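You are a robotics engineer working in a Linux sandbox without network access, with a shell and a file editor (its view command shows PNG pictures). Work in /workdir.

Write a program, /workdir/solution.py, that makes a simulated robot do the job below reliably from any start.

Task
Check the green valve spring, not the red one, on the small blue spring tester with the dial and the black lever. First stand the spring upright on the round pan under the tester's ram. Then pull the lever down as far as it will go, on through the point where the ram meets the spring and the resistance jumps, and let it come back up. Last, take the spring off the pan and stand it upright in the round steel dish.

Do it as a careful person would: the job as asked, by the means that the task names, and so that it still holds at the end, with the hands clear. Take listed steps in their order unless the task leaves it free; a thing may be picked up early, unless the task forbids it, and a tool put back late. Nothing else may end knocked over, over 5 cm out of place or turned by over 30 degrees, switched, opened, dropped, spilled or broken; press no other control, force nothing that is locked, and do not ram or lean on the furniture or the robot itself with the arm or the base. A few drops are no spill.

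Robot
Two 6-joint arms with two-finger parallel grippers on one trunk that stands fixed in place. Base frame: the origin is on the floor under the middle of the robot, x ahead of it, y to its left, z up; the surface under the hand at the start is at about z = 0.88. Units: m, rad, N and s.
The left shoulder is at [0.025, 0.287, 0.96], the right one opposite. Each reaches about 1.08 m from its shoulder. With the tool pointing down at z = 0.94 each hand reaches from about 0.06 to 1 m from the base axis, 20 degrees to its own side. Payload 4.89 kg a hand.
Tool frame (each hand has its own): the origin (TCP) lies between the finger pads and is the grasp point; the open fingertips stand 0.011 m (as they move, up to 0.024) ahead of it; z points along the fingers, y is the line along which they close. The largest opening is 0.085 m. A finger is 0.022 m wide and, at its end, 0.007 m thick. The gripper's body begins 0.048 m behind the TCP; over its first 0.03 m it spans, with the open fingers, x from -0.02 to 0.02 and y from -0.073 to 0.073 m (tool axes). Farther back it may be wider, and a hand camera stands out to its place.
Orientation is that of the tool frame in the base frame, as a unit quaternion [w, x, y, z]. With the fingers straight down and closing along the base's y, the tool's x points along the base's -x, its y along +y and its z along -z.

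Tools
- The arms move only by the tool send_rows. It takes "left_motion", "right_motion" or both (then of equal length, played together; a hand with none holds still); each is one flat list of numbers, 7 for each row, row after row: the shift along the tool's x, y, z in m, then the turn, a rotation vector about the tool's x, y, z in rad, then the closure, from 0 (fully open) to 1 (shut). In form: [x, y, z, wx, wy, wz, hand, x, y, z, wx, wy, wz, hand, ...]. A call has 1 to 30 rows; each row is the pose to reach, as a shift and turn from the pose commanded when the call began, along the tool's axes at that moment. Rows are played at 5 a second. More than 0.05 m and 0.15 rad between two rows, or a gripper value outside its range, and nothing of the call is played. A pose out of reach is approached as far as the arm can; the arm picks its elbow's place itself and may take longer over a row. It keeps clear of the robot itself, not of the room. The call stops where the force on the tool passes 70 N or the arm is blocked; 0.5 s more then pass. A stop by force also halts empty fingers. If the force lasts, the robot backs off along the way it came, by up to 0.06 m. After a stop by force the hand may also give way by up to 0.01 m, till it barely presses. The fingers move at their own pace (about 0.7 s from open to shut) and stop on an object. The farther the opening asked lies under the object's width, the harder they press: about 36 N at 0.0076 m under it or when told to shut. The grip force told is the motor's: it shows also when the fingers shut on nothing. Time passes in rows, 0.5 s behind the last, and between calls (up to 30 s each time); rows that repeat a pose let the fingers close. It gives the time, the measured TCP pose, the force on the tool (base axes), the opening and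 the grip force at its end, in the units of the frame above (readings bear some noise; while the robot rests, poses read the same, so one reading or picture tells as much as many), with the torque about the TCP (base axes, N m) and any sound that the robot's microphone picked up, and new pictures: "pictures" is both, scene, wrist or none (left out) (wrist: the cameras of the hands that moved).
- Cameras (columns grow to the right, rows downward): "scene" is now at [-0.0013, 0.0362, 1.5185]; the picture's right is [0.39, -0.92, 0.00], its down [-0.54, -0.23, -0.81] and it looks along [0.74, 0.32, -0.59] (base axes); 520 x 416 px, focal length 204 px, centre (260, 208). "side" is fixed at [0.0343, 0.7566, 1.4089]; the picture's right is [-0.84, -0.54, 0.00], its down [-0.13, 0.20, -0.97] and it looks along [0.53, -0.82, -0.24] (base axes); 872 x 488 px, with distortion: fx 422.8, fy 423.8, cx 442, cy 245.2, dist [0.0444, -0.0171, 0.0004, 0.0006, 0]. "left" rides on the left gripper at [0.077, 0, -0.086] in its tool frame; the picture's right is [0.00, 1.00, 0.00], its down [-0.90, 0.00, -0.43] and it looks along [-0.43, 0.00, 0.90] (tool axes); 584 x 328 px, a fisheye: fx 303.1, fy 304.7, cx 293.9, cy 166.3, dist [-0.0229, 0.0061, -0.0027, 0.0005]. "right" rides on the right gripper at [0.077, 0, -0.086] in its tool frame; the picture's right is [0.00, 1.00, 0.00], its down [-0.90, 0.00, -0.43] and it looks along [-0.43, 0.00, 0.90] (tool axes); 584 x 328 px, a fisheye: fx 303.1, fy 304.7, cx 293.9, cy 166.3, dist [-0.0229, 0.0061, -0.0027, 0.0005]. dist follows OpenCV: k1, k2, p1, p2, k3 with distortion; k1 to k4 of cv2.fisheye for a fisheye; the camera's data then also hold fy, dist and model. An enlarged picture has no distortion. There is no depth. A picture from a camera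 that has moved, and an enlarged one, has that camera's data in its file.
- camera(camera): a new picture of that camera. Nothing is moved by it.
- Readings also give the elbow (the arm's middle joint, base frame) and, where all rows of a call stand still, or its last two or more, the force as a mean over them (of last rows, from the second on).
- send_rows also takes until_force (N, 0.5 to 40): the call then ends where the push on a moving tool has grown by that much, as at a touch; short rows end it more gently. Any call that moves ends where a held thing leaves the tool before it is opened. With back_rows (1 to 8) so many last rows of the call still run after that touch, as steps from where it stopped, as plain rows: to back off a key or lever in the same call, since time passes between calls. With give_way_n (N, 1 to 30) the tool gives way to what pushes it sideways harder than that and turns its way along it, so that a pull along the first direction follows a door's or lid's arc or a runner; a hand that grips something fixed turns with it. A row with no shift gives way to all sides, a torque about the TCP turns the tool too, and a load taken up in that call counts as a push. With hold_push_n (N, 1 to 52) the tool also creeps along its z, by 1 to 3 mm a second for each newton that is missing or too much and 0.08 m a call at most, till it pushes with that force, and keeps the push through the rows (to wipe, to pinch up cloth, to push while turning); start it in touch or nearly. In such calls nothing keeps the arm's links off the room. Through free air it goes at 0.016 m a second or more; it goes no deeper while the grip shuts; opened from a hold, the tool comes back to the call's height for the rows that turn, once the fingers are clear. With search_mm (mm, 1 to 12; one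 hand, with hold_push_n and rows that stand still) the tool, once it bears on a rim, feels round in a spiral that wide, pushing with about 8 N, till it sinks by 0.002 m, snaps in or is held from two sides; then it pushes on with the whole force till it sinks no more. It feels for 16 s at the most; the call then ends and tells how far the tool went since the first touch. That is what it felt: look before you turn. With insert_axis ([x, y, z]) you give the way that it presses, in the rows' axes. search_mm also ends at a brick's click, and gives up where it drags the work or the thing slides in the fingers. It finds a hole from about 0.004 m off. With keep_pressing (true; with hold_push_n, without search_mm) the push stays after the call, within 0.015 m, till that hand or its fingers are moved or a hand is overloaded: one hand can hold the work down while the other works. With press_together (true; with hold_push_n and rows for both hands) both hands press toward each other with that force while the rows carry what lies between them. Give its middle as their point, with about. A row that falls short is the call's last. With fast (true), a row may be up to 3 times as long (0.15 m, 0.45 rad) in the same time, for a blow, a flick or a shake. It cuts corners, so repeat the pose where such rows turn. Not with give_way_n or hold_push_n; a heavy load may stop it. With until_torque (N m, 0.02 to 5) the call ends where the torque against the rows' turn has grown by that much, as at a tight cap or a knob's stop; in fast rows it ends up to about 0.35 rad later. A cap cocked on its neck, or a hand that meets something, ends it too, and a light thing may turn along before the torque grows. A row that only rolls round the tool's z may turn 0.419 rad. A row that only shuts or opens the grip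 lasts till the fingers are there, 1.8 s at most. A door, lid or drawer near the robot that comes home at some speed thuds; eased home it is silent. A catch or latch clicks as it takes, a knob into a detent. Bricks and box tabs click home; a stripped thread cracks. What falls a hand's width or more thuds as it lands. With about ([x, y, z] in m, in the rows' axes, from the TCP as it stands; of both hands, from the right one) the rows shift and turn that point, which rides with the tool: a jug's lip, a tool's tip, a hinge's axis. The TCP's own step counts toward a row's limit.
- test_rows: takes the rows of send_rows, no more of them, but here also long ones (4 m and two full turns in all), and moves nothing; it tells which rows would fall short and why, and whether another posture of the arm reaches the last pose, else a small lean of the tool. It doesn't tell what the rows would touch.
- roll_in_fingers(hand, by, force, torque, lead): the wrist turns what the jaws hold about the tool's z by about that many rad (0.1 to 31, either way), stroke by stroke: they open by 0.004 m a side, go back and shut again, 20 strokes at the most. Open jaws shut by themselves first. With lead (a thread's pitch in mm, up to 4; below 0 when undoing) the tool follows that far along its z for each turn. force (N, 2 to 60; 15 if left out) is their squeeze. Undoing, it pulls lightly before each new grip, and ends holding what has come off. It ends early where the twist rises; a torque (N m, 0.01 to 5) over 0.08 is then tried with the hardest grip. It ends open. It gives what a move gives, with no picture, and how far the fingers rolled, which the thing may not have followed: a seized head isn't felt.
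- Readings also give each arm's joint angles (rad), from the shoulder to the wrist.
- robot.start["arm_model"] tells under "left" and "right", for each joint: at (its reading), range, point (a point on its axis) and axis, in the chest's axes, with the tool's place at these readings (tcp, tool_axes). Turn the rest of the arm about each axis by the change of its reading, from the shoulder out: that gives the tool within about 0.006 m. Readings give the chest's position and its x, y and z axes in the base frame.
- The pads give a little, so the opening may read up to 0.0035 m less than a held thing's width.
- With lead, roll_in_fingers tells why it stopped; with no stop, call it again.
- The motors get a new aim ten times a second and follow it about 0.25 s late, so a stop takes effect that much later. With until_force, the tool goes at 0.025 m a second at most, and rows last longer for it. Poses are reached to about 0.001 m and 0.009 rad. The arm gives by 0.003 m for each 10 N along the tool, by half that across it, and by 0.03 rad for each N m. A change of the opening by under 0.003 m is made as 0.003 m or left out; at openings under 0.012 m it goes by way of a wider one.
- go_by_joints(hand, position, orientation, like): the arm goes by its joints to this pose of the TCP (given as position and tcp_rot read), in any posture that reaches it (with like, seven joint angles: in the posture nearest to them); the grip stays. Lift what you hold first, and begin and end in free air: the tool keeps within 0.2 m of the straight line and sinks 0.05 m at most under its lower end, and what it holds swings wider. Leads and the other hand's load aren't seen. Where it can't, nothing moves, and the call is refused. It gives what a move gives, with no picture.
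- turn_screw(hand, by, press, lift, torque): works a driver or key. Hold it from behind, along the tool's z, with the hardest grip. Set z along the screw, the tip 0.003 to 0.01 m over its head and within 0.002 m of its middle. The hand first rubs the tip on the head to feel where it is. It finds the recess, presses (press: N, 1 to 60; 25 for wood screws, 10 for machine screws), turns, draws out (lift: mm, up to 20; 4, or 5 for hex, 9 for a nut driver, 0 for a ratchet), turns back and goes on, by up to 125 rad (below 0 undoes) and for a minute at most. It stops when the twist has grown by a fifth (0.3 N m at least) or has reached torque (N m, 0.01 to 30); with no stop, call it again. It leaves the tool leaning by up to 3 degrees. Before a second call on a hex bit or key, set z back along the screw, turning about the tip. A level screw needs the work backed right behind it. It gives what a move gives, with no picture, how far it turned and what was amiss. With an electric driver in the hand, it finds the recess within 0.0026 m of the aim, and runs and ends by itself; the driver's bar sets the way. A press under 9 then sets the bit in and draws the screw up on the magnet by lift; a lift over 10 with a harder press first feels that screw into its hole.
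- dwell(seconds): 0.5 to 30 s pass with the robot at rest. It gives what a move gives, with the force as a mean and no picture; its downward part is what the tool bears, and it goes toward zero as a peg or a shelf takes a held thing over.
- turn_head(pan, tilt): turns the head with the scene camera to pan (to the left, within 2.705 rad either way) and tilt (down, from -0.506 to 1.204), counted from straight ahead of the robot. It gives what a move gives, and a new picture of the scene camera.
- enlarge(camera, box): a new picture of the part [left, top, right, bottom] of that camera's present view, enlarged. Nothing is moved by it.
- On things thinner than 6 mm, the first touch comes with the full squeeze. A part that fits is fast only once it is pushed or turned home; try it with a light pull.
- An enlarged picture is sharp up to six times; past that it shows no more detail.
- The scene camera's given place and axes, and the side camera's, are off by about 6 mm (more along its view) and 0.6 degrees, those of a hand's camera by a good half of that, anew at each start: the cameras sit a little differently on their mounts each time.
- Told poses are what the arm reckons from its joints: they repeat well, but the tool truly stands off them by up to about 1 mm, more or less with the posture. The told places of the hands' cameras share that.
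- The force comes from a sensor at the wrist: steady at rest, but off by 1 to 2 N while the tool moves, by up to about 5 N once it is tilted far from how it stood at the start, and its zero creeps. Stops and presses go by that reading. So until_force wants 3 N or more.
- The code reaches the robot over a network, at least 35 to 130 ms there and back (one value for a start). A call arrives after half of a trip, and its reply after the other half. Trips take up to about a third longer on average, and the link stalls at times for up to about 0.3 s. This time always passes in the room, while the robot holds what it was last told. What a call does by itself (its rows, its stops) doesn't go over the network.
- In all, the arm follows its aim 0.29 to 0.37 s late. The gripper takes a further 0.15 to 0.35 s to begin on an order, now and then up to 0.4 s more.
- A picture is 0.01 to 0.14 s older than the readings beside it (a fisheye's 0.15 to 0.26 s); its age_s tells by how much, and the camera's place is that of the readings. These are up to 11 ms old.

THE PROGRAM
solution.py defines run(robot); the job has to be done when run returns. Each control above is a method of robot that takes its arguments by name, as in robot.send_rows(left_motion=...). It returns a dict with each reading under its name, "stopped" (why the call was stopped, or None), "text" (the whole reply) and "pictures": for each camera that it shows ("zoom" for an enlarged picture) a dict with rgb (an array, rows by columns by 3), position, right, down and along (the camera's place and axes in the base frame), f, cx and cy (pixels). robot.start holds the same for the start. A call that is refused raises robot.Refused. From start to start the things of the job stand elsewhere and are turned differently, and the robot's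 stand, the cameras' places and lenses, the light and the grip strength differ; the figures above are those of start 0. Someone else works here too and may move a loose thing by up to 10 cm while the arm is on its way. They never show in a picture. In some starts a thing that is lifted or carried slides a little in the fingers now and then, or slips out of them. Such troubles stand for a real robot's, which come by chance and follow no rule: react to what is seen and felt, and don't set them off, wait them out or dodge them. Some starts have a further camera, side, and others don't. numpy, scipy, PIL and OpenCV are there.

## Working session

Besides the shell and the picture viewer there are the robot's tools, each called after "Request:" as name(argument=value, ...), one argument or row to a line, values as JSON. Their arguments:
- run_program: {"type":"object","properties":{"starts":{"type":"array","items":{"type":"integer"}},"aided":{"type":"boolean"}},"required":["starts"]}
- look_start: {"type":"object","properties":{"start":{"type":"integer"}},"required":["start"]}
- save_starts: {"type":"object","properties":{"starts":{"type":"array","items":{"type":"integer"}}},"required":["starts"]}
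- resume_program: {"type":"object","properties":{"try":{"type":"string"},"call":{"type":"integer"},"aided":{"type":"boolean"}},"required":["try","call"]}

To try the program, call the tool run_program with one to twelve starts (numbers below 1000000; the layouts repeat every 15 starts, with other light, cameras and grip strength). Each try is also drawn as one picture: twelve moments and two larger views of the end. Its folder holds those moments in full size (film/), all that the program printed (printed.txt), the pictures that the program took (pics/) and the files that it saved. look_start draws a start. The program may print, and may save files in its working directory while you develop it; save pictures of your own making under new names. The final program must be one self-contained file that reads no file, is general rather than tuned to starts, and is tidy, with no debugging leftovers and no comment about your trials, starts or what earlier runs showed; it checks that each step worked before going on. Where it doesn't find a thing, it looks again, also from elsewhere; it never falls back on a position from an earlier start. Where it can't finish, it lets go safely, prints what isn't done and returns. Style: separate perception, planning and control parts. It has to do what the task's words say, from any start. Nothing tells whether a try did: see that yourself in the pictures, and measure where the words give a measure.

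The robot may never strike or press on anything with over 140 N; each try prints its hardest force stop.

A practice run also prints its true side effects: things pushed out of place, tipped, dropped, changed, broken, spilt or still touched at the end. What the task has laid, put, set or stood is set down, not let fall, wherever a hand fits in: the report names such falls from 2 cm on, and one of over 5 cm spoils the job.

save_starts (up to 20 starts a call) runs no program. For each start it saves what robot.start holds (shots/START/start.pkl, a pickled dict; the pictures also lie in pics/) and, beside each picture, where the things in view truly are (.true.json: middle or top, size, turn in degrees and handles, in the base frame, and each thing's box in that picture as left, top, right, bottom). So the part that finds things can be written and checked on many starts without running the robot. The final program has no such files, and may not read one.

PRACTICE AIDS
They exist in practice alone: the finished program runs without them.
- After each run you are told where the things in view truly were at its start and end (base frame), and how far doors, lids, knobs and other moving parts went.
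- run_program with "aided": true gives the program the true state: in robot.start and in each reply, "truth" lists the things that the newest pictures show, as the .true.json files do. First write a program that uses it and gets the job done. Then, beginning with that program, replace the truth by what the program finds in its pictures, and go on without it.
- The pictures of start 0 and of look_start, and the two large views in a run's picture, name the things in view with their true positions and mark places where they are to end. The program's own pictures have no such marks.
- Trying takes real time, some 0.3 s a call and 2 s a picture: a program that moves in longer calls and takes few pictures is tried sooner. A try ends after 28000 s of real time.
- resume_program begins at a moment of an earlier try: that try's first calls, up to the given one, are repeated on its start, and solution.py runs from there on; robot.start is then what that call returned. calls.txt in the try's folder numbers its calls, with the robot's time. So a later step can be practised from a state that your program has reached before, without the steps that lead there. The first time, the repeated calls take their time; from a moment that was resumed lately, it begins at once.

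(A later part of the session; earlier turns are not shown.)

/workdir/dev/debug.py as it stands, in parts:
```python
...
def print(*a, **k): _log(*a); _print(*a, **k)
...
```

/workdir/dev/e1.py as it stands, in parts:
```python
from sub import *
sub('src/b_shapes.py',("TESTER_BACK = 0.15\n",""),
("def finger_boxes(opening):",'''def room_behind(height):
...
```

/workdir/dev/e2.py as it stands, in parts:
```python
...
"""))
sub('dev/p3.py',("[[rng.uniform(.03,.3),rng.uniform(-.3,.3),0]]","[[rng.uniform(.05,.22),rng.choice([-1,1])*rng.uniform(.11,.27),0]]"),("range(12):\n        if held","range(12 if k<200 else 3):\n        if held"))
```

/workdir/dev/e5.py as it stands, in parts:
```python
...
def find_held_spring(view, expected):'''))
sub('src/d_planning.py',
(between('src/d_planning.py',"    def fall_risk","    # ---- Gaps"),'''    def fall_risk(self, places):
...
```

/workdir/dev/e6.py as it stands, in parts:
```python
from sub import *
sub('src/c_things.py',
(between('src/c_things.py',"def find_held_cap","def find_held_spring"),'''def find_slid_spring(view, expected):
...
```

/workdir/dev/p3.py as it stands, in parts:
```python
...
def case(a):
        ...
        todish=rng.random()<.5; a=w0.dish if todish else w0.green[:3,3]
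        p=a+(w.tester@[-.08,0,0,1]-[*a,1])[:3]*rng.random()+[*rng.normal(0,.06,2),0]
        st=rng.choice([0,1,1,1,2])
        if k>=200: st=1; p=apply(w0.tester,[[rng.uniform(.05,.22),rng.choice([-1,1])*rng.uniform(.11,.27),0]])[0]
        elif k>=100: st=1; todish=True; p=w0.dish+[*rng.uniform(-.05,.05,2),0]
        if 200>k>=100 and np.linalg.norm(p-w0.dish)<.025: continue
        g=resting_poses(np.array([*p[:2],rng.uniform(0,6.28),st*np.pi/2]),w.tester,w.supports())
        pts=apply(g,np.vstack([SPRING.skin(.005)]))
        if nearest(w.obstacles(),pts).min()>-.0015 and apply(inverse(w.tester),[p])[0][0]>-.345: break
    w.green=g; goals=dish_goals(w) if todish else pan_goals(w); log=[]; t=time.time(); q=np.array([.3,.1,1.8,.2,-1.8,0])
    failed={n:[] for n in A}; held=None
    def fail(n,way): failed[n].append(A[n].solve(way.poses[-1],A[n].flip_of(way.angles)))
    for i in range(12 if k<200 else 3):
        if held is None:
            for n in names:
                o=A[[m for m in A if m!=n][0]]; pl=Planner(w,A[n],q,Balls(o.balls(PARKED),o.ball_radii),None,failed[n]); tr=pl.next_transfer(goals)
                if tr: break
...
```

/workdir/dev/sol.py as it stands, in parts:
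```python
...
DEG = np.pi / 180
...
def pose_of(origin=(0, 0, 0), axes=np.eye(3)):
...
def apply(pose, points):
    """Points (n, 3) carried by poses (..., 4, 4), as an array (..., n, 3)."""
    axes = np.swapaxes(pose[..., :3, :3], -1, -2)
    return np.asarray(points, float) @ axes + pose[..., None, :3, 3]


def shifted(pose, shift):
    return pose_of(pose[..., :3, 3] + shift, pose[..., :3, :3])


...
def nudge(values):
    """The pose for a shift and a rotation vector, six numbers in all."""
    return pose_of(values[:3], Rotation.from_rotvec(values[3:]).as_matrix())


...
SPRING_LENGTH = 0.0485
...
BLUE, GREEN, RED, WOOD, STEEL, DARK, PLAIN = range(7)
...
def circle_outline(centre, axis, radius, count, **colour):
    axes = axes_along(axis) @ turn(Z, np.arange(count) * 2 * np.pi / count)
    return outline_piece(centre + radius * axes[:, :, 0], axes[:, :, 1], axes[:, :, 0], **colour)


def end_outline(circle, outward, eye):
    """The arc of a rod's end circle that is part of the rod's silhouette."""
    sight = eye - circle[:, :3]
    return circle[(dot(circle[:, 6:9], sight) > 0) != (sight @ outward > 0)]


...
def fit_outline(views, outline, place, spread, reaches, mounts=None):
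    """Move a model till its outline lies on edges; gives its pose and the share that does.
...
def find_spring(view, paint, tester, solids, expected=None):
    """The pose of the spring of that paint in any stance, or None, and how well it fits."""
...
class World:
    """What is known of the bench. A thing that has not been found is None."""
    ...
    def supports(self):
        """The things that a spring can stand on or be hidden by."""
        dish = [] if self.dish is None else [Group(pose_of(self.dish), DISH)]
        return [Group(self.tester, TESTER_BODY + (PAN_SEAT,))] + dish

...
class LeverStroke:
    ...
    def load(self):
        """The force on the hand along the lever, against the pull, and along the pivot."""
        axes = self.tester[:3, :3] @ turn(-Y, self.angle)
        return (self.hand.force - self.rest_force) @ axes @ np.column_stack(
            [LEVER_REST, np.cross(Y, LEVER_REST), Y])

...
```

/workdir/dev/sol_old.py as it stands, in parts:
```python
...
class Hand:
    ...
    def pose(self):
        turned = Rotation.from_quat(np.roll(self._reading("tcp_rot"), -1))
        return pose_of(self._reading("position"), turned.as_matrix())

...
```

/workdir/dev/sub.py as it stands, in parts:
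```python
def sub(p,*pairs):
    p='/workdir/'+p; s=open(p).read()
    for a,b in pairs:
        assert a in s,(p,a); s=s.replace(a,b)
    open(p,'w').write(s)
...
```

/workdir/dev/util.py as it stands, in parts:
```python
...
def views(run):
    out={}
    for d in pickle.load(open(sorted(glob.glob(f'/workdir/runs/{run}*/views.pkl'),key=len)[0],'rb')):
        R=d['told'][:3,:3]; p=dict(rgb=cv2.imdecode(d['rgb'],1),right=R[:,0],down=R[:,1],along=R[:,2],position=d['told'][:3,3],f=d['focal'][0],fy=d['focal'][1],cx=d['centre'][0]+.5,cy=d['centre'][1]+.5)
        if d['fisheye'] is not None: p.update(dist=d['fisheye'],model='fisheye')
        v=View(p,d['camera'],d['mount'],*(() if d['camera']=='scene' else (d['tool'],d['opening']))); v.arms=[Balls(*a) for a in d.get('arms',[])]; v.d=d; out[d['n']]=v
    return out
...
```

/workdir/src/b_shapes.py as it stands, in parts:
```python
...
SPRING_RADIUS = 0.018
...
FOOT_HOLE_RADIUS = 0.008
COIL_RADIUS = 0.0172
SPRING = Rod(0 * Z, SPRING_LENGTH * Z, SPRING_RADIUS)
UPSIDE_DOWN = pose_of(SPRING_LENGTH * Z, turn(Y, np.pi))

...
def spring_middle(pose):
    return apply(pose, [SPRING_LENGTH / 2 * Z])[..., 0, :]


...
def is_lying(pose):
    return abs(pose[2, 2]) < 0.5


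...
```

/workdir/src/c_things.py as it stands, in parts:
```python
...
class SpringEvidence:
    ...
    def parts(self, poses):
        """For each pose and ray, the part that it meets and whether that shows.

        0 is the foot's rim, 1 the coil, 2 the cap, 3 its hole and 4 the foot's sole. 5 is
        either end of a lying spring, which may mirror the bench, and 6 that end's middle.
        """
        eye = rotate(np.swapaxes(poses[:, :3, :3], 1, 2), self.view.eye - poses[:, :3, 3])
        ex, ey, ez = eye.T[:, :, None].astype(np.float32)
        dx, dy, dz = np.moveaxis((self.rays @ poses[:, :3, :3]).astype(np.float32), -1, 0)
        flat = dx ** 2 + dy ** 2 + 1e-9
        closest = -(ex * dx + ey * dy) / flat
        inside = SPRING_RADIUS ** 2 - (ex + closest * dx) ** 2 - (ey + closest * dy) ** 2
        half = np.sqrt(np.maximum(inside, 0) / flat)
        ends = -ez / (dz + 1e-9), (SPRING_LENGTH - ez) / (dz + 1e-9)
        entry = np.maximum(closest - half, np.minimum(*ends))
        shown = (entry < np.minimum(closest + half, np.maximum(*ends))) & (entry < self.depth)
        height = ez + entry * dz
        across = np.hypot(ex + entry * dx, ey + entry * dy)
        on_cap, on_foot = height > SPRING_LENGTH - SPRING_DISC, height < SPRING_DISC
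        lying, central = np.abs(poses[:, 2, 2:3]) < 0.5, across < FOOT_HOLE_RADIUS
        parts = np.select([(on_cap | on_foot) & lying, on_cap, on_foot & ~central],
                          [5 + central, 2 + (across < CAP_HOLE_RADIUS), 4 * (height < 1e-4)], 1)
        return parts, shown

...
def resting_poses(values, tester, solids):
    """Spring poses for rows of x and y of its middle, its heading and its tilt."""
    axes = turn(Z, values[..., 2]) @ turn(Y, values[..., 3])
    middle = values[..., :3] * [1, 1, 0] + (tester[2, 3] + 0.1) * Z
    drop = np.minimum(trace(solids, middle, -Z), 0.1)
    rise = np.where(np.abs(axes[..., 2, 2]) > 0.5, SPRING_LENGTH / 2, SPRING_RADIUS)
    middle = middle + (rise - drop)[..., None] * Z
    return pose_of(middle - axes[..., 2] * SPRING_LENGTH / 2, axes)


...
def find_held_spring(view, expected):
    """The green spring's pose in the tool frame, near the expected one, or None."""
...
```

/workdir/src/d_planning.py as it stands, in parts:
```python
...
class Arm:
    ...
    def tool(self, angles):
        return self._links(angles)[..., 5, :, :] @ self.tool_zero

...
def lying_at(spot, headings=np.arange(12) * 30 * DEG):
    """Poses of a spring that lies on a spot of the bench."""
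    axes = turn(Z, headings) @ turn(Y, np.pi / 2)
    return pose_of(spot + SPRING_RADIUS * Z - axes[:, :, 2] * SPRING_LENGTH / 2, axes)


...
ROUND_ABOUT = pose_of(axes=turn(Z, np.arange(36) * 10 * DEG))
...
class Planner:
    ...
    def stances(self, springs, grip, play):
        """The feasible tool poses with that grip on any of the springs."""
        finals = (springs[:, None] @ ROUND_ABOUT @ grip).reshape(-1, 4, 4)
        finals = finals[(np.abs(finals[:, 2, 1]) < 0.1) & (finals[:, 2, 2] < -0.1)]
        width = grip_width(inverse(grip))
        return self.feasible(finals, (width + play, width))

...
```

```bash
cd /workdir/dev; cat > u8.py <<'E'
from util import *
import sol
from multiprocessing import Pool
R=pickle.load(open('/tmp/u1.pkl','rb'))
def outline(L,Rr):
    def f(eye):
        cap=circle_outline(L*Z,Z,Rr,40); foot=circle_outline(0*Z,Z,Rr,32)
        p=[end_outline(cap,Z,eye),end_outline(foot,-Z,eye)]
        if eye[2]>L+.02: p[0]=np.vstack([cap,circle_outline(L*Z,Z,.004,12)])
        if eye[2]<-.02: p[1]=np.vstack([foot,circle_outline(0*Z,Z,.008,20)])
        return np.vstack(p)
    return f
def joint(r,ns,dz0):
    V=views(r); vs=[V[n] for n in ns]; T=vs[0].d['tester']; w=World(shifted(T,dz0*Z),dish=vs[0].d['dish'])
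    p,_=find_spring(vs[-1],GREEN,w.tester,w.supports())
    out=[]
    for L,Rr in ((.0485,.018),(.0505,.018),(.052,.018),(.0485,.017),(.0505,.017),(.0505,.019)):
        f,q=fit_outline(vs,outline(L,Rr),lambda c:p@pose_of(SPRING_LENGTH/2*Z)@nudge(np.r_[c,0])@pose_of(-L/2*Z),[.005]*3+[.1,.1],[.004,.003,.002,.0012,.001])
        m=apply(f,[L/2*Z])[0]
        out.append('   L %.4f R %.3f q %.2f mid z-T %.4f  z %.4f tilt %.1f'%(L,Rr,q,m[2]-T[2,3],m[2],np.arcsin(f[2,2])/DEG))
    return r+' '+str(ns)+'\n'+'\n'.join(out)
S=[('032_start162',[106,111,116,118,121,123,125,128,130],-.004),('032_start163',[49,52,57,59,61,64,66,68],-.004),('032_start164',[51,54,59,62,65,71,76,78],-.004),('032_start166',[51,56,61,63,65,67,69],-.004),
('032_start163',[92,96,99,101,103,106],0),('032_start163',[162,164,166,169],0),('032_start162',[26,28,30,33],0),('031_start162',[114,120,122,125],0)]
for o in Pool(2).starmap(joint,S,1): print(o)
E
python u8.py
```

```text
032_start162 [106, 111, 116, 118, 121, 123, 125, 128, 130]
   L 0.0485 R 0.018 q 0.91 mid z-T 0.0141  z 0.8956 tilt -1.3
   L 0.0505 R 0.018 q 0.91 mid z-T 0.0140  z 0.8955 tilt -1.7
   L 0.0520 R 0.018 q 0.86 mid z-T 0.0140  z 0.8954 tilt -2.4
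   L 0.0485 R 0.017 q 0.90 mid z-T 0.0152  z 0.8967 tilt -1.2
   L 0.0505 R 0.017 q 0.92 mid z-T 0.0148  z 0.8963 tilt -1.9
   L 0.0505 R 0.019 q 0.80 mid z-T 0.0130  z 0.8945 tilt -2.2
032_start163 [49, 52, 57, 59, 61, 64, 66, 68]
   L 0.0485 R 0.018 q 0.91 mid z-T 0.0134  z 0.8954 tilt -1.6
   L 0.0505 R 0.018 q 0.91 mid z-T 0.0131  z 0.8951 tilt -2.9
   L 0.0520 R 0.018 q 0.84 mid z-T 0.0130  z 0.8950 tilt -3.6
   L 0.0485 R 0.017 q 0.88 mid z-T 0.0147  z 0.8967 tilt -0.9
   L 0.0505 R 0.017 q 0.91 mid z-T 0.0137  z 0.8958 tilt -2.4
   L 0.0505 R 0.019 q 0.78 mid z-T 0.0126  z 0.8946 tilt -4.6
032_start164 [51, 54, 59, 62, 65, 71, 76, 78]
   L 0.0485 R 0.018 q 0.84 mid z-T 0.0124  z 0.8942 tilt -1.4
   L 0.0505 R 0.018 q 0.82 mid z-T 0.0133  z 0.8950 tilt -2.0
   L 0.0520 R 0.018 q 0.80 mid z-T 0.0141  z 0.8959 tilt -0.7
   L 0.0485 R 0.017 q 0.77 mid z-T 0.0130  z 0.8948 tilt -0.8
   L 0.0505 R 0.017 q 0.81 mid z-T 0.0138  z 0.8955 tilt -0.3
   L 0.0505 R 0.019 q 0.65 mid z-T 0.0127  z 0.8944 tilt -0.9
032_start166 [51, 56, 61, 63, 65, 67, 69]
   L 0.0485 R 0.018 q 0.89 mid z-T 0.0121  z 0.8946 tilt -0.6
   L 0.0505 R 0.018 q 0.88 mid z-T 0.0133  z 0.8958 tilt 0.8
   L 0.0520 R 0.018 q 0.85 mid z-T 0.0135  z 0.8960 tilt 0.5
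   L 0.0485 R 0.017 q 0.86 mid z-T 0.0125  z 0.8950 tilt -1.0
   L 0.0505 R 0.017 q 0.85 mid z-T 0.0129  z 0.8954 tilt -1.7
   L 0.0505 R 0.019 q 0.74 mid z-T 0.0130  z 0.8955 tilt 2.4
032_start163 [92, 96, 99, 101, 103, 106]
   L 0.0485 R 0.018 q 0.95 mid z-T 0.0231  z 0.9051 tilt -88.1
   L 0.0505 R 0.018 q 0.96 mid z-T 0.0222  z 0.9042 tilt -88.4
   L 0.0520 R 0.018 q 0.94 mid z-T 0.0214  z 0.9034 tilt -88.0
   L 0.0485 R 0.017 q 0.89 mid z-T 0.0247  z 0.9067 tilt -88.7
   L 0.0505 R 0.017 q 0.90 mid z-T 0.0239  z 0.9059 tilt -88.2
   L 0.0505 R 0.019 q 0.88 mid z-T 0.0202  z 0.9022 tilt -88.3
032_start163 [162, 164, 166, 169]
   L 0.0485 R 0.018 q 0.96 mid z-T 0.0209  z 0.9029 tilt 88.0
   L 0.0505 R 0.018 q 0.94 mid z-T 0.0197  z 0.9017 tilt 88.5
   L 0.0520 R 0.018 q 0.96 mid z-T 0.0186  z 0.9006 tilt 89.2
   L 0.0485 R 0.017 q 0.97 mid z-T 0.0246  z 0.9066 tilt 88.5
   L 0.0505 R 0.017 q 0.95 mid z-T 0.0237  z 0.9057 tilt 88.3
   L 0.0505 R 0.019 q 0.87 mid z-T 0.0164  z 0.8985 tilt 89.4
032_start162 [26, 28, 30, 33]
   L 0.0485 R 0.018 q 0.95 mid z-T 0.0258  z 0.9072 tilt 87.8
   L 0.0505 R 0.018 q 0.89 mid z-T 0.0246  z 0.9060 tilt 87.0
   L 0.0520 R 0.018 q 0.88 mid z-T 0.0241  z 0.9056 tilt 88.3
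   L 0.0485 R 0.017 q 0.94 mid z-T 0.0260  z 0.9075 tilt 88.9
   L 0.0505 R 0.017 q 0.91 mid z-T 0.0249  z 0.9063 tilt 87.9
   L 0.0505 R 0.019 q 0.81 mid z-T 0.0248  z 0.9062 tilt 88.1
031_start162 [114, 120, 122, 125]
   L 0.0485 R 0.018 q 0.95 mid z-T 0.0235  z 0.9057 tilt 89.6
   L 0.0505 R 0.018 q 0.97 mid z-T 0.0223  z 0.9046 tilt 89.8
   L 0.0520 R 0.018 q 0.98 mid z-T 0.0215  z 0.9038 tilt 89.3
   L 0.0485 R 0.017 q 0.91 mid z-T 0.0260  z 0.9082 tilt 89.2
   L 0.0505 R 0.017 q 0.87 mid z-T 0.0248  z 0.9071 tilt 89.6
   L 0.0505 R 0.019 q 0.78 mid z-T 0.0198  z 0.9021 tilt 89.4
```

```bash
cd /workdir; cat > /tmp/e.py <<'E'
import sys; sys.path.insert(0,'/workdir/dev')
from sub import *
sub('src/b_shapes.py',("COIL_RADIUS = 0.0172\n","COIL_RADIUS = 0.0172\nLYING_HEIGHT = 0.014  # of the axis of a spring on its side\n"))
sub('src/c_things.py',("SPRING_LENGTH / 2, SPRING_RADIUS)\n    middle = middle","SPRING_LENGTH / 2, LYING_HEIGHT)\n    middle = middle"))
sub('src/d_planning.py',
("pose_of(spot + SPRING_RADIUS * Z - axes","pose_of(spot + LYING_HEIGHT * Z - axes"),
('''        finals = (springs[:, None] @ ROUND_ABOUT @ grip).reshape(-1, 4, 4)
''','''        raised = shifted(springs, 0.003 * Z * is_lying(springs)[:, None])  # room for the fingertips
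        finals = (raised[:, None] @ ROUND_ABOUT @ grip).reshape(-1, 4, 4)
'''))
sub('src/b_shapes.py',("return abs(pose[2, 2]) < 0.5","return np.abs(pose[..., 2, 2]) < 0.5"))
sub('src/c_things.py',
("lying, central = np.abs(poses[:, 2, 2:3]) < 0.5, across","lying, central = is_lying(poses)[:, None], across"),
("np.where(np.abs(axes[..., 2, 2]) > 0.5, SPRING_LENGTH / 2, LYING_HEIGHT)","np.where(is_lying(axes), LYING_HEIGHT, SPRING_LENGTH / 2)"))
sub('dev/p3.py',(".min()>-.0015",".min()>(-.0055 if st==1 else -.0015)"))
E
python /tmp/e.py; ./build.sh; cd dev; cat > u9.py <<'E'
from util import *
import sol_old
from multiprocessing import Pool
def c(h): return '-' if h is None else 'c %s pitch %4.0f'%((spring_middle(h)*1e3).round(0)[[0,2]],np.arctan2(-h[2,2],h[0,2])/DEG)
def one(r,ns,first):
    V=views(r); out=[]; h=ho=V[first].d['held']
    out.append(r+' start '+c(h))
    for n in ns:
        v=V[n]; a=find_held_spring(v,h); b=sol_old.find_held_spring(v,ho)
        out.append(' #%d lying %d new %s | old %s'%(n,is_lying(v.tool@h),c(a),c(b)))
        if not is_lying(v.tool@h): h=h if a is None else a
        if not is_lying(v.tool@ho): ho=ho if b is None else b
    return '\n'.join(out)
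S=[('032_start162',[138,142,145,148,150],138),('032_start163',[76,79,81,83],76),('032_start163',[111,113,116,118],111),('032_start166',[77,79,81,83,85,87],77),('032_start166',[115,118,120,122,125,127,131,141,143,157,159,163,165],115),('031_start162',[218,221,223],218),('031_start162',[290,292,294],290)]
def safe(r,ns,f):
    V=views(r); return one(r,[n for n in ns if n in V and V[n].camera!='scene'],f)
for o in Pool(2).starmap(safe,S,1): print(o)
E
python u9.py; python u5.py | cut -c1-62 | awk 'NF' | paste - - | head -50
```

```text
032_start162 start c [-1. 15.] pitch -153
 #138 lying 1 new c [-18.  29.] pitch -153 | old c [-19.  30.] pitch -154
 #142 lying 0 new c [-13.  39.] pitch   54 | old c [-13.  39.] pitch   54
 #145 lying 0 new c [-18.  29.] pitch -153 | old c [-18.  29.] pitch -153
 #148 lying 1 new c [-18.  30.] pitch -153 | old -
 #150 lying 1 new c [-17.  29.] pitch -153 | old c [-17.  29.] pitch -153
032_start163 start c [-1. 15.] pitch -153
 #76 lying 1 new c [-5. 24.] pitch -153 | old c [-5. 22.] pitch -152
 #79 lying 0 new c [-6. 23.] pitch -153 | old c [-7. 24.] pitch -153
 #81 lying 0 new c [-6. 24.] pitch -153 | old c [-6. 24.] pitch -153
 #83 lying 0 new c [-6. 23.] pitch -153 | old c [-6. 23.] pitch -153
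032_start163 start c [-1. 14.] pitch -145
 #111 lying 0 new c [-2. 18.] pitch -144 | old c [ 5. 17.] pitch   55
 #113 lying 0 new c [-2. 17.] pitch -144 | old c [-2. 18.] pitch -145
 #116 lying 1 new - | old c [ 9. 17.] pitch -173
 #118 lying 1 new - | old -
032_start166 start c [-1. 15.] pitch -145
 #77 lying 1 new - | old c [-4. 36.] pitch   56
 #79 lying 0 new c [-7. 26.] pitch -144 | old c [-5. 38.] pitch   58
 #81 lying 0 new c [-7. 27.] pitch -145 | old c [-7. 26.] pitch -144
 #83 lying 0 new c [-7. 26.] pitch -144 | old c [-1. 27.] pitch   56
 #85 lying 0 new c [-7. 26.] pitch -144 | old c [-6. 26.] pitch -144
032_start166 start c [ 0. 16.] pitch -145
 #115 lying 0 new c [-2. 19.] pitch -144 | old c [-2. 19.] pitch -144
 #118 lying 0 new c [-2. 19.] pitch -144 | old c [ 1. 29.] pitch   57
 #120 lying 0 new c [-2. 18.] pitch -144 | old -
 #122 lying 0 new c [-1. 18.] pitch -144 | old c [ 6. 14.] pitch   55
 #125 lying 0 new c [-1. 18.] pitch -143 | old -
 #127 lying 0 new c [-1. 18.] pitch -144 | old -
 #131 lying 0 new c [-1. 18.] pitch -144 | old -
 #141 lying 0 new c [-1. 18.] pitch -144 | old -
 #143 lying 0 new c [-2. 19.] pitch -144 | old -
 #157 lying 0 new c [-1. 18.] pitch -144 | old -
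 #159 lying 0 new c [-1. 19.] pitch -144 | old c [ 1. 31.] pitch   57
 #163 lying 0 new c [-1. 19.] pitch -144 | old -
 #165 lying 0 new c [-1. 18.] pitch -143 | old -
031_start162 start c [1. 8.] pitch   23
 #218 lying 0 new c [-1. 10.] pitch -157 | old c [-1. 10.] pitch -157
 #221 lying 0 new c [-1.  9.] pitch -157 | old c [-2. 10.] pitch -157
 #223 lying 0 new c [-1.  9.] pitch -157 | old c [-1.  8.] pitch -156
031_start162 start c [-6. 10.] pitch   20
 #290 lying 0 new c [-9. 14.] pitch -159 | old c [-7. 12.] pitch -157
 #292 lying 0 new c [-9. 14.] pitch -159 | old c [-8. 13.] pitch -157
 #294 lying 0 new c [-8. 14.] pitch -159 | old c [-8. 13.] pitch -159
162 #52  new [ 0.535 -0.232] head -120 up  0 q 0.87 | old [ 0.	162 #54  new [ 0.534 -0.229] head -106 up  0 q 0.48 | old [ 0.
162 #59  new [ 0.535 -0.23 ] head -122 up  0 q 1.00 | old [ 0.	162 #61  new [ 0.534 -0.23 ] head -121 up  0 q 0.91 | old [ 0.
162 #64  new [ 0.54  -0.243] head -157 up  0 q 0.43 | old [ 0.	162 #67  new [ 0.534 -0.23 ] head -122 up  0 q 0.98 | old [ 0.
162 #69  new [ 0.535 -0.23 ] head -120 up  0 q 0.97 | old [ 0.	162 #72  new - | old -
162 #106  new [ 0.555 -0.227] head  120 up  0 q 0.78 | old [ 0	162 #111  new [ 0.554 -0.225] head  120 up  0 q 0.70 | old [ 0
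162 #116  new [ 0.554 -0.227] head  120 up  0 q 0.99 | old [ 0	162 #118  new [ 0.554 -0.227] head  120 up  0 q 0.96 | old [ 0
162 #121  new [ 0.555 -0.227] head  119 up  0 q 0.88 | old [ 0	162 #123  new [ 0.554 -0.227] head  120 up  0 q 0.95 | old [ 0
162 #125  new [ 0.554 -0.226] head  120 up  0 q 0.95 | old [ 0	162 #128  new [ 0.554 -0.227] head  119 up  0 q 0.91 | old [ 0
162 #130  new [ 0.554 -0.227] head  120 up  0 q 0.97 | old [ 0	162 #133  new [ 0.554 -0.221] head  126 up  0 q 0.94 | old [ 0
162 #159  new [ 0.516 -0.235] head   88 up  0 q 0.95 | old [ 0	162 #164  new [ 0.516 -0.238] head   91 up  0 q 0.66 | old [ 0
162 #169  new [ 0.515 -0.236] head   89 up  0 q 0.96 | old [ 0	163 #49  new [ 0.535 -0.211] head -121 up  0 q 0.82 | old [ 0.
163 #52  new [ 0.535 -0.211] head -122 up  0 q 0.69 | old [ 0.	163 #57  new [ 0.537 -0.209] head -120 up  0 q 0.99 | old [ 0.
163 #59  new [ 0.536 -0.208] head -121 up  0 q 0.99 | old [ 0.	163 #61  new [ 0.536 -0.209] head -120 up  0 q 0.94 | old [ 0.
163 #64  new [ 0.536 -0.209] head -121 up  0 q 0.95 | old [ 0.	163 #66  new [ 0.537 -0.209] head -120 up  0 q 1.00 | old [ 0.
163 #68  new [ 0.536 -0.209] head -121 up  0 q 0.89 | old [ 0.	163 #71  new [ 0.535 -0.21 ] head -121 up  0 q 0.95 | old [ 0.
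163 #92  new [ 0.557 -0.191] head    0 up -1 q 0.76 | old [ 0.	163 #96  new [ 0.557 -0.191] head    0 up -1 q 0.92 | old [ 0.
163 #99  new [ 0.557 -0.191] head   -0 up -1 q 0.91 | old [ 0.	163 #101  new [ 0.556 -0.19 ] head    0 up -1 q 1.00 | old [ 0
163 #103  new [ 0.557 -0.191] head    0 up -1 q 1.00 | old [ 0	163 #106  new [ 0.557 -0.191] head    0 up -1 q 0.99 | old -
163 #127  new [ 0.553 -0.19 ] head   59 up  0 q 1.00 | old [ 0	163 #130  new [ 0.553 -0.192] head   59 up  0 q 0.73 | old [ 0
163 #134  new [ 0.554 -0.19 ] head   58 up  0 q 0.83 | old [ 0	163 #136  new [ 0.554 -0.189] head   59 up  0 q 0.85 | old [ 0
163 #138  new [ 0.553 -0.189] head   60 up  0 q 0.94 | old [ 0	163 #141  new [ 0.553 -0.19 ] head   60 up  0 q 0.87 | old -
164 #51  new [ 0.556 -0.175] head -120 up  0 q 0.85 | old [ 0.	164 #54  new [ 0.557 -0.172] head -118 up  0 q 0.53 | old [ 0.
164 #59  new [ 0.558 -0.173] head -121 up  0 q 0.95 | old [ 0.	164 #62  new [ 0.557 -0.175] head -120 up  0 q 0.85 | old [ 0.
164 #65  new [ 0.558 -0.174] head -121 up  0 q 0.85 | old [ 0.	164 #66  new [ 0.558 -0.174] head -120 up  0 q 0.89 | old [ 0.
164 #71  new [ 0.558 -0.175] head -121 up  0 q 0.63 | old [ 0.	164 #76  new [ 0.556 -0.175] head -119 up  0 q 0.76 | old [ 0.
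164 #78  new [ 0.557 -0.175] head -121 up  0 q 0.88 | old [ 0.	164 #81  new [ 0.557 -0.175] head -121 up  0 q 0.86 | old [ 0.
166 #51  new [ 0.558 -0.091] head  -60 up  0 q 0.79 | old [ 0.	166 #56  new [ 0.556 -0.091] head  -64 up  0 q 0.52 | old [ 0.
166 #61  new [ 0.558 -0.089] head  -60 up  0 q 0.95 | old [ 0.	166 #63  new [ 0.557 -0.088] head  -59 up  0 q 0.85 | old [ 0.
166 #65  new [ 0.558 -0.088] head  -57 up  0 q 0.89 | old [ 0.	166 #67  new [ 0.557 -0.089] head  -59 up  0 q 0.85 | old [ 0.
166 #69  new [ 0.557 -0.088] head  -60 up  0 q 0.84 | old [ 0.	166 #72  new [ 0.556 -0.088] head  -61 up  0 q 0.93 | old -
166 #178  new [ 0.515 -0.104] head   -0 up -1 q 0.79 | old [ 0	166 #180  new [ 0.514 -0.104] head   -0 up -1 q 1.00 | old [ 0
162 #164  new [ 0.678 -0.23 ] head  -55 up  0 q 0.71 | old [ 0	162 #166  new [ 0.677 -0.23 ] head  -54 up  0 q 0.76 | old [ 0
162 #170  new [ 0.687 -0.229] head  -68 up  0 q 0.45 | old [ 0	162 #172  new [ 0.685 -0.229] head  -68 up  0 q 0.58 | old [ 0
162 #174  new [ 0.68  -0.231] head  -56 up  0 q 0.53 | old [ 0	162 #177  new [ 0.679 -0.232] head  -56 up  0 q 0.79 | old [ 0
162 #179  new [ 0.678 -0.233] head  -56 up  0 q 0.85 | old [ 0	162 #182  new [ 0.678 -0.233] head  -55 up  0 q 0.69 | old [ 0
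162 #191  new [ 0.679 -0.232] head  -53 up  0 q 0.77 | old [ 0	162 #193  new [ 0.679 -0.231] head  -55 up  0 q 0.79 | old [ 0
162 #196  new [ 0.675 -0.231] head  -54 up  0 q 0.73 | old [ 0	162 #205  new [ 0.511 -0.113] head    0 up  1 q 0.88 | old [ 0
162 #208  new [ 0.512 -0.113] head    0 up -1 q 0.70 | old [ 0	162 #210  new [ 0.512 -0.113] head    0 up -1 q 0.92 | old [ 0
162 #213  new [ 0.512 -0.112] head   -0 up -1 q 0.95 | old [ 0	162 #230  new [ 0.744 -0.057] head   17 up  0 q 0.39 | old [ 0
162 #235  new [ 0.756 -0.052] head    0 up  1 q 0.88 | old [ 0	162 #277  new [ 0.756 -0.052] head    0 up  1 q 0.77 | old [ 0
162 #280  new [ 0.753 -0.053] head   -0 up -1 q 0.73 | old [ 0	162 #282  new [ 0.754 -0.052] head   -0 up -1 q 0.93 | old [ 0
171 #114  new [ 0.375 -0.631] head   16 up  0 q 0.58 | old [ 0	171 #116  new [ 0.375 -0.631] head -163 up  0 q 0.51 | old [ 0
171 #120  new [ 0.374 -0.634] head -167 up  0 q 0.76 | old [ 0	171 #122  new [ 0.374 -0.626] head -169 up  0 q 0.62 | old [ 0
171 #125  new [ 0.378 -0.653] head -144 up  0 q 0.68 | old [ 0	171 #130  new [ 0.372 -0.624] head -167 up  0 q 0.78 | old [ 0
```

```bash
cd /workdir && ./build.sh && wc -l dev/sol.py && awk 'length>100' dev/sol.py | head && cat dbg.sh build.sh && ls dev | head -100
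```

```text
2285 dev/sol.py
#!/bin/sh
cd /workdir && ./build.sh && cat dev/sol.py dev/debug.py > solution.py && python3 -c "import solution" && rm -rf __pycache__
#!/bin/sh
cat src/a_*.py src/b_*.py src/c_*.py $(ls src/d_*.py src/e_*.py src/f_*.py 2>/dev/null) > dev/sol.py
b1.py
b2.py
b3.py
b4.py
b5.py
b6.py
c1.py
c2.py
c3.py
cands.pkl
ctl.py
d1.py
d2.py
d3.py
d4.py
d5.py
d6.py
d7.py
debug.py
e1.py
e2.py
e3.py
e4.py
e5.py
e6.py
fitdims.py
flip.py
force.py
h1.py
h2.py
k1.py
kin.py
l1.py
lib.py
lv.py
m1.py
m2.py
m3.py
m4.py
p1.py
p2.py
p3.py
p4.py
p5.py
p6.py
p7.py
p8.py
p9.py
q1.py
q2.py
s1.py
s10.py
s2.py
s3.py
s4.py
s5.py
s6.py
s7.py
s8.py
s9.py
show.py
sol.py
sol_old.py
src_023
src_028
src_031
sub.py
t1.py
t2.py
t9.py
u1.py
u2.py
u3.py
u4.py
u5.py
u6.py
u7.py
u8.py
u9.py
util.py
v1.py
v2.py
v3.py
v4.py
v5.py
v6.py
v7.py
w1.py
w2.py
w3.py
w4.py
w5.py
w6.py
worlds.pkl
worlds.py
worlds_old.pkl
x1.py
x2.py
x3.py
```

```bash
cd /workdir && cat src/a_geometry.py src/b_shapes.py
```

```text
"""Check the green valve spring on the spring tester and stand it in the steel dish.

The file has five parts: geometry, the shapes of the things, perception (pictures to
poses), planning (poses to collision-free paths) and control (paths to robot calls).
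Units are m, rad, N and s; poses are 4 x 4 matrices in the robot's base frame.
"""
from contextlib import contextmanager, suppress
from copy import copy
from dataclasses import dataclass, replace
from functools import cached_property, lru_cache
from itertools import product

import cv2
import numpy as np
from scipy import ndimage
from scipy.spatial.transform import Rotation

# ======================================================================================
# Geometry
# ======================================================================================

X, Y, Z = np.eye(3)
DEG = np.pi / 180


def unit(vectors):
    vectors = np.asarray(vectors, float)
    return vectors / (np.linalg.norm(vectors, axis=-1, keepdims=True) + 1e-12)


def dot(a, b):
    return np.sum(a * b, axis=-1)


def wrap(angle):
    return (angle + np.pi) % (2 * np.pi) - np.pi


def ramp(value, zero, one):
    return np.clip((value - zero) / (one - zero), 0, 1)


def turn(axis, angle):
    """Rotation matrices about one unit axis by any array of angles."""
    skew = np.cross(np.eye(3), axis)
    angle = np.asarray(angle, float)[..., None, None]
    return np.eye(3) + np.sin(angle) * skew + (1 - np.cos(angle)) * (skew @ skew)


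def rotate(axes, vectors):
    return np.sum(axes * np.asarray(vectors, float)[..., None, :], axis=-1)


def angle_about(axis, a, b):
    return np.arctan2(dot(np.cross(a, b), axis), dot(a, b) - dot(a, axis) * dot(b, axis))


def pose_of(origin=(0, 0, 0), axes=np.eye(3)):
    origin = np.asarray(origin, float)
    shape = np.broadcast_shapes(origin.shape[:-1], axes.shape[:-2])
    pose = np.broadcast_to(np.eye(4), shape + (4, 4)).copy()
    pose[..., :3, :3] = axes
    pose[..., :3, 3] = origin
    return pose


def inverse(pose):
    axes = np.swapaxes(pose[..., :3, :3], -1, -2)
    return pose_of(-rotate(axes, pose[..., :3, 3]), axes)


def apply(pose, points):
    """Points (n, 3) carried by poses (..., 4, 4), as an array (..., n, 3)."""
    axes = np.swapaxes(pose[..., :3, :3], -1, -2)
    return np.asarray(points, float) @ axes + pose[..., None, :3, 3]


def shifted(pose, shift):
    return pose_of(pose[..., :3, 3] + shift, pose[..., :3, :3])


def halfway(start, end):
    return shifted(start, (end - start)[:3, 3] / 2)


def nudge(values):
    """The pose for a shift and a rotation vector, six numbers in all."""
    return pose_of(values[:3], Rotation.from_rotvec(values[3:]).as_matrix())


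def difference(start, end):
    """Shift and rotation vector from one pose to another, in the first one's axes."""
    step = inverse(start) @ end
    return step[..., :3, 3], Rotation.from_matrix(step[..., :3, :3]).as_rotvec()


def line(start, end, step):
    """Poses on the straight way from start (left out) to end."""
    shift, spin = difference(start, end)
    count = int(max(np.linalg.norm(shift) / step, np.linalg.norm(spin) / (3 * step))) + 1
    parts = np.arange(1, count + 1)[:, None] / count
    return start @ pose_of(parts * shift, Rotation.from_rotvec(parts * spin).as_matrix())


def is_near(pose, other, distance, angle):
    shift, spin = difference(pose, other)
    return np.linalg.norm(shift) < distance and np.linalg.norm(spin) < angle


def axes_along(axis):
    """Some right-handed axes whose z is the given direction."""
    axis = unit(axis)
    side = unit(np.cross(axis, X if abs(axis[2]) > 0.7 else Z))
    return np.column_stack([np.cross(side, axis), side, axis])


def tool_axes(heading, pitch):
    """Tool axes with a level closing line, the camera on top and the fingers pitched down."""
    return turn(Z, heading) @ turn(Y, pitch) @ np.column_stack([Z, -Y, X])


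@dataclass(frozen=True)
class Box:
    low: tuple
    high: tuple

    def distance(self, points):
        gap = np.maximum(self.low - points, points - self.high)
        return np.linalg.norm(np.maximum(gap, 0), axis=-1) + np.minimum(gap.max(-1), 0)

    def skin(self, step):
        """Points spread over the surface."""
        points = lattice(*[np.linspace(a, b, int((b - a) / step) + 2)
                           for a, b in zip(self.low, self.high)])
        return points[self.distance(points) > -1e-6]


@dataclass(frozen=True)
class Rod:
    """A cylinder between two points; with a bore it is a tube."""
    start: np.ndarray
    end: np.ndarray
    radius: float
    bore: float = 0.0

    def distance(self, points):
        length = np.linalg.norm(self.end - self.start)
        offset = points - self.start
        along = offset @ ((self.end - self.start) / length)
        across = np.sqrt(np.maximum(dot(offset, offset) - along ** 2, 0))
        radial = across - self.radius
        if self.bore:
            radial = np.maximum(radial, self.bore - across)
        axial = np.abs(along - length / 2) - length / 2
        outside = np.hypot(np.maximum(radial, 0), np.maximum(axial, 0))
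        return outside + np.minimum(np.maximum(radial, axial), 0)

    def skin(self, step):
        """Points spread over the side."""
        axes = axes_along(self.end - self.start)
        angles = np.linspace(0, 2 * np.pi, int(2 * np.pi * self.radius / step) + 7)[:-1]
        ring = self.radius * turn(Z, angles)[:, :, 0] @ axes.T
        count = int(np.linalg.norm(self.end - self.start) / step) + 2
        return (np.linspace(self.start, self.end, count)[:, None] + ring).reshape(-1, 3)


@dataclass(frozen=True)
class Balls:
    centres: np.ndarray
    radii: np.ndarray

    def distance(self, points):
        squares = (dot(points, points)[..., None] - 2 * points @ self.centres.T
                   + dot(self.centres, self.centres))
        return np.min(np.sqrt(np.abs(squares)) - self.radii, axis=-1)


class Group:
    """Solids that share a frame. Far from them the distance is a lower bound."""

    def __init__(self, pose, solids):
        self.pose, self.solids = pose, solids
        skin = np.vstack([solid.skin(0.03) for solid in solids])
        self.bounds = Box(skin.min(0) - 0.003, skin.max(0) + 0.003)

    def distance(self, points):
        local = (points - self.pose[:3, 3]) @ self.pose[:3, :3]
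        gaps = np.array(self.bounds.distance(local))
        near = gaps < 0.08
        gaps[near] = nearest(self.solids, local[near])
        return gaps


def nearest(solids, points):
    return np.min([solid.distance(points) for solid in solids], axis=0)


def trace(solids, origins, rays):
    """How far each ray runs before it meets one of the solids, up to about 2 m."""
    depth = np.zeros(np.broadcast_shapes(np.shape(origins), np.shape(rays))[:-1])
    for _ in range(25):
        depth += np.clip(nearest(solids, origins + depth[..., None] * rays), 0, 2 - depth)
    return depth


def lattice(*ticks):
    """All combinations of the given values, one to a row."""
    return np.stack(np.meshgrid(*ticks, indexing="ij"), -1).reshape(-1, len(ticks))

# ======================================================================================
# Shapes of the things and of the hand
# ======================================================================================

BENCH_HEIGHT = 0.88  # nominal; the fit of the tester gives the real one

# The spring's frame: origin under its foot, z up to its steel cap.
SPRING_RADIUS = 0.018
SPRING_LENGTH = 0.0485
SPRING_DISC = 0.0035
CAP_HOLE_RADIUS = 0.004
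FOOT_HOLE_RADIUS = 0.008
COIL_RADIUS = 0.0172
LYING_HEIGHT = 0.014  # of the axis of a spring on its side
SPRING = Rod(0 * Z, SPRING_LENGTH * Z, SPRING_RADIUS)
UPSIDE_DOWN = pose_of(SPRING_LENGTH * Z, turn(Y, np.pi))

# The dish's frame: origin on the bench under its middle.
DISH_RADIUS = 0.075
DISH_HEIGHT = 0.041
DISH_FLOOR = 0.014
DISH_FLOOR_RADIUS = 0.064
DISH = (Rod(0 * Z, DISH_FLOOR * Z, DISH_FLOOR_RADIUS),
        Rod(0 * Z, 0.028 * Z, DISH_RADIUS - 0.002, DISH_FLOOR_RADIUS + 0.002),
        Rod(0.028 * Z, DISH_HEIGHT * Z, DISH_RADIUS, DISH_FLOOR_RADIUS + 0.004))

# The tester's frame: origin on the bench under the pan, x to its back, z up.
PLATE = Box((-0.084, -0.09, 0.0), (0.144, 0.09, 0.005))
BASE = Box((-0.06, -0.065, 0.0), (0.115, 0.065, 0.07))
HEAD = Box((-0.025, -0.03, 0.2165), (0.11, 0.03, 0.276))
CASTING_FILLET = 0.008
PAN = Rod(0.07 * Z, 0.0795 * Z, 0.04)
PAN_SEAT = Rod(PAN.start, 0.085 * Z, PAN.radius)  # a spring's foot rests at its top
RAM_FOOT = Rod(0.156 * Z, 0.163 * Z, 0.0335)
RAM = Rod(0.163 * Z, 0.31 * Z, 0.009)
RAM_TRAVEL = 0.04
COLUMN = Rod(np.array([0.085, 0, 0.07]), np.array([0.085, 0, 0.3]), 0.016)
DIAL = Rod(np.array([-0.059, 0, 0.037]), np.array([-0.067, 0, 0.0394]), 0.034)
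DIAL_FACE_RADIUS = 0.03
PIVOT = np.array([0.015, -0.046, 0.25])
HUB = Rod(PIVOT + 0.02 * Y, PIVOT - 0.012 * Y, 0.015)
LEVER_RISE = 55 * DEG
LEVER_TRAVEL = 75 * DEG
LEVER_REST = turn(Y, LEVER_RISE) @ -X
LEVER_SHAFT = Rod(PIVOT, PIVOT + 0.12 * LEVER_REST, 0.008)
LEVER_HANDLE = Rod(PIVOT + 0.115 * LEVER_REST, PIVOT + 0.2 * LEVER_REST, 0.0135)
TESTER_BODY = (PLATE, BASE, HEAD, PAN, RAM_FOOT, RAM, COLUMN, DIAL, HUB)
TESTER_LEVER = (LEVER_SHAFT, LEVER_HANDLE)

# The robot's beam and camera mast in the base frame, and its hand in the tool frame.
TRUNK = (Box((-0.2, -0.58, 0.0), (0.2, 0.58, 0.82)), Rod(0.8 * Z, 1.65 * Z, 0.09))
FULL_OPENING = 0.085
OPEN_PAD = Box((-0.011, 0.0425, -0.0265), (0.011, 0.0492, 0.011))
HAND_CAMERA = pose_of((0.077, 0, -0.086),
                      np.column_stack([Y, unit((-0.9, 0, -0.43)), unit((-0.43, 0, 0.9))]))


def lever_swing(angle):
    """How the lever and whatever holds it move, in the tester's frame, when pulled down."""
    return pose_of(PIVOT) @ pose_of(axes=turn(-Y, angle)) @ pose_of(-PIVOT)


def room_behind(height):
    """How far the hand may go behind the pan: less far higher up, where the wall bears things."""
    return np.interp(height, [0.18, 0.38], [0.31, 0.15])


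def finger_boxes(opening):
    """Pads, knuckles and links of both fingers in the tool frame."""
    half = opening / 2
    tip = 0.024 - 0.013 * (opening / FULL_OPENING) ** 2
    spans = [(0.011, half, half + 0.008, tip - 0.04, tip),
             (0.008, half + 0.004, half + 0.013, tip - 0.045, tip - 0.008),
             (0.0145, 0.8 * half, half + 0.014, tip - 0.056, tip - 0.038),
             (0.0195, 0.007, 0.7 * half + 0.016, -0.08, tip - 0.056),
             (0.012, half, half + 0.0315, tip - 0.07, tip - 0.045),
             (0.0135, 0.03, max(0.069, half + 0.031), -0.094, -0.052)]
    return [Box((-x, min(side * a, side * b), back), (x, max(side * a, side * b), front))
            for side in (-1, 1) for x, a, b, back, front in spans]


HAND_BODY = (Box((-0.02, -0.043, -0.095), (0.02, 0.043, -0.048)),
             Box((-0.028, -0.038, -0.095), (0.028, 0.038, -0.078)),
             Rod(-0.094 * Z, -0.19 * Z, 0.039),
             Box((-0.054, -0.032, -0.12), (-0.03, 0.032, -0.08)),
             Rod(np.array([0.0766, 0, -0.0852]), np.array([0.088, 0, -0.109]), 0.016),
             Rod(np.array([0.037, 0, -0.12]), np.array([0.075, 0, -0.1]), 0.007))
HAND_BALLS = Balls(np.array([[0, 0, -0.15], [-0.01, 0, -0.1], [0.082, 0, -0.097], [0, 0, -0.005],
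                             [0, 0.04, -0.055], [0, -0.04, -0.055]]),
                   np.array([0.045, 0.052, 0.024, 0.05, 0.038, 0.038]))


@lru_cache
def hand_points(opening):
    """Points spread over the outside of the hand."""
    fingers = finger_boxes(opening)
    points = np.vstack([box.skin(0.013) for box in fingers]
                       + [part.skin(0.018) for part in HAND_BODY])
    return points[nearest(fingers + list(HAND_BODY), points) > -0.001]


def spring_middle(pose):
    return apply(pose, [SPRING_LENGTH / 2 * Z])[..., 0, :]


def is_held_by_ends(held):
    return abs(held[1, 2]) > 0.7


def is_between_pads(held):
    axis = apply(held, np.linspace(SPRING.start, SPRING.end, 20))
    return Box((-0.011, -0.02, -0.018), (0.011, 0.02, 0.022)).distance(axis).min() < 0.006


def is_upright(pose):
    return pose[2, 2] > 0.9


def is_lying(pose):
    return np.abs(pose[..., 2, 2]) < 0.5


def is_same_stance(pose, other, distance):
    return (np.linalg.norm(spring_middle(pose) - spring_middle(other)) < distance
            and pose[:3, 2] @ other[:3, 2] > 0.98)
```

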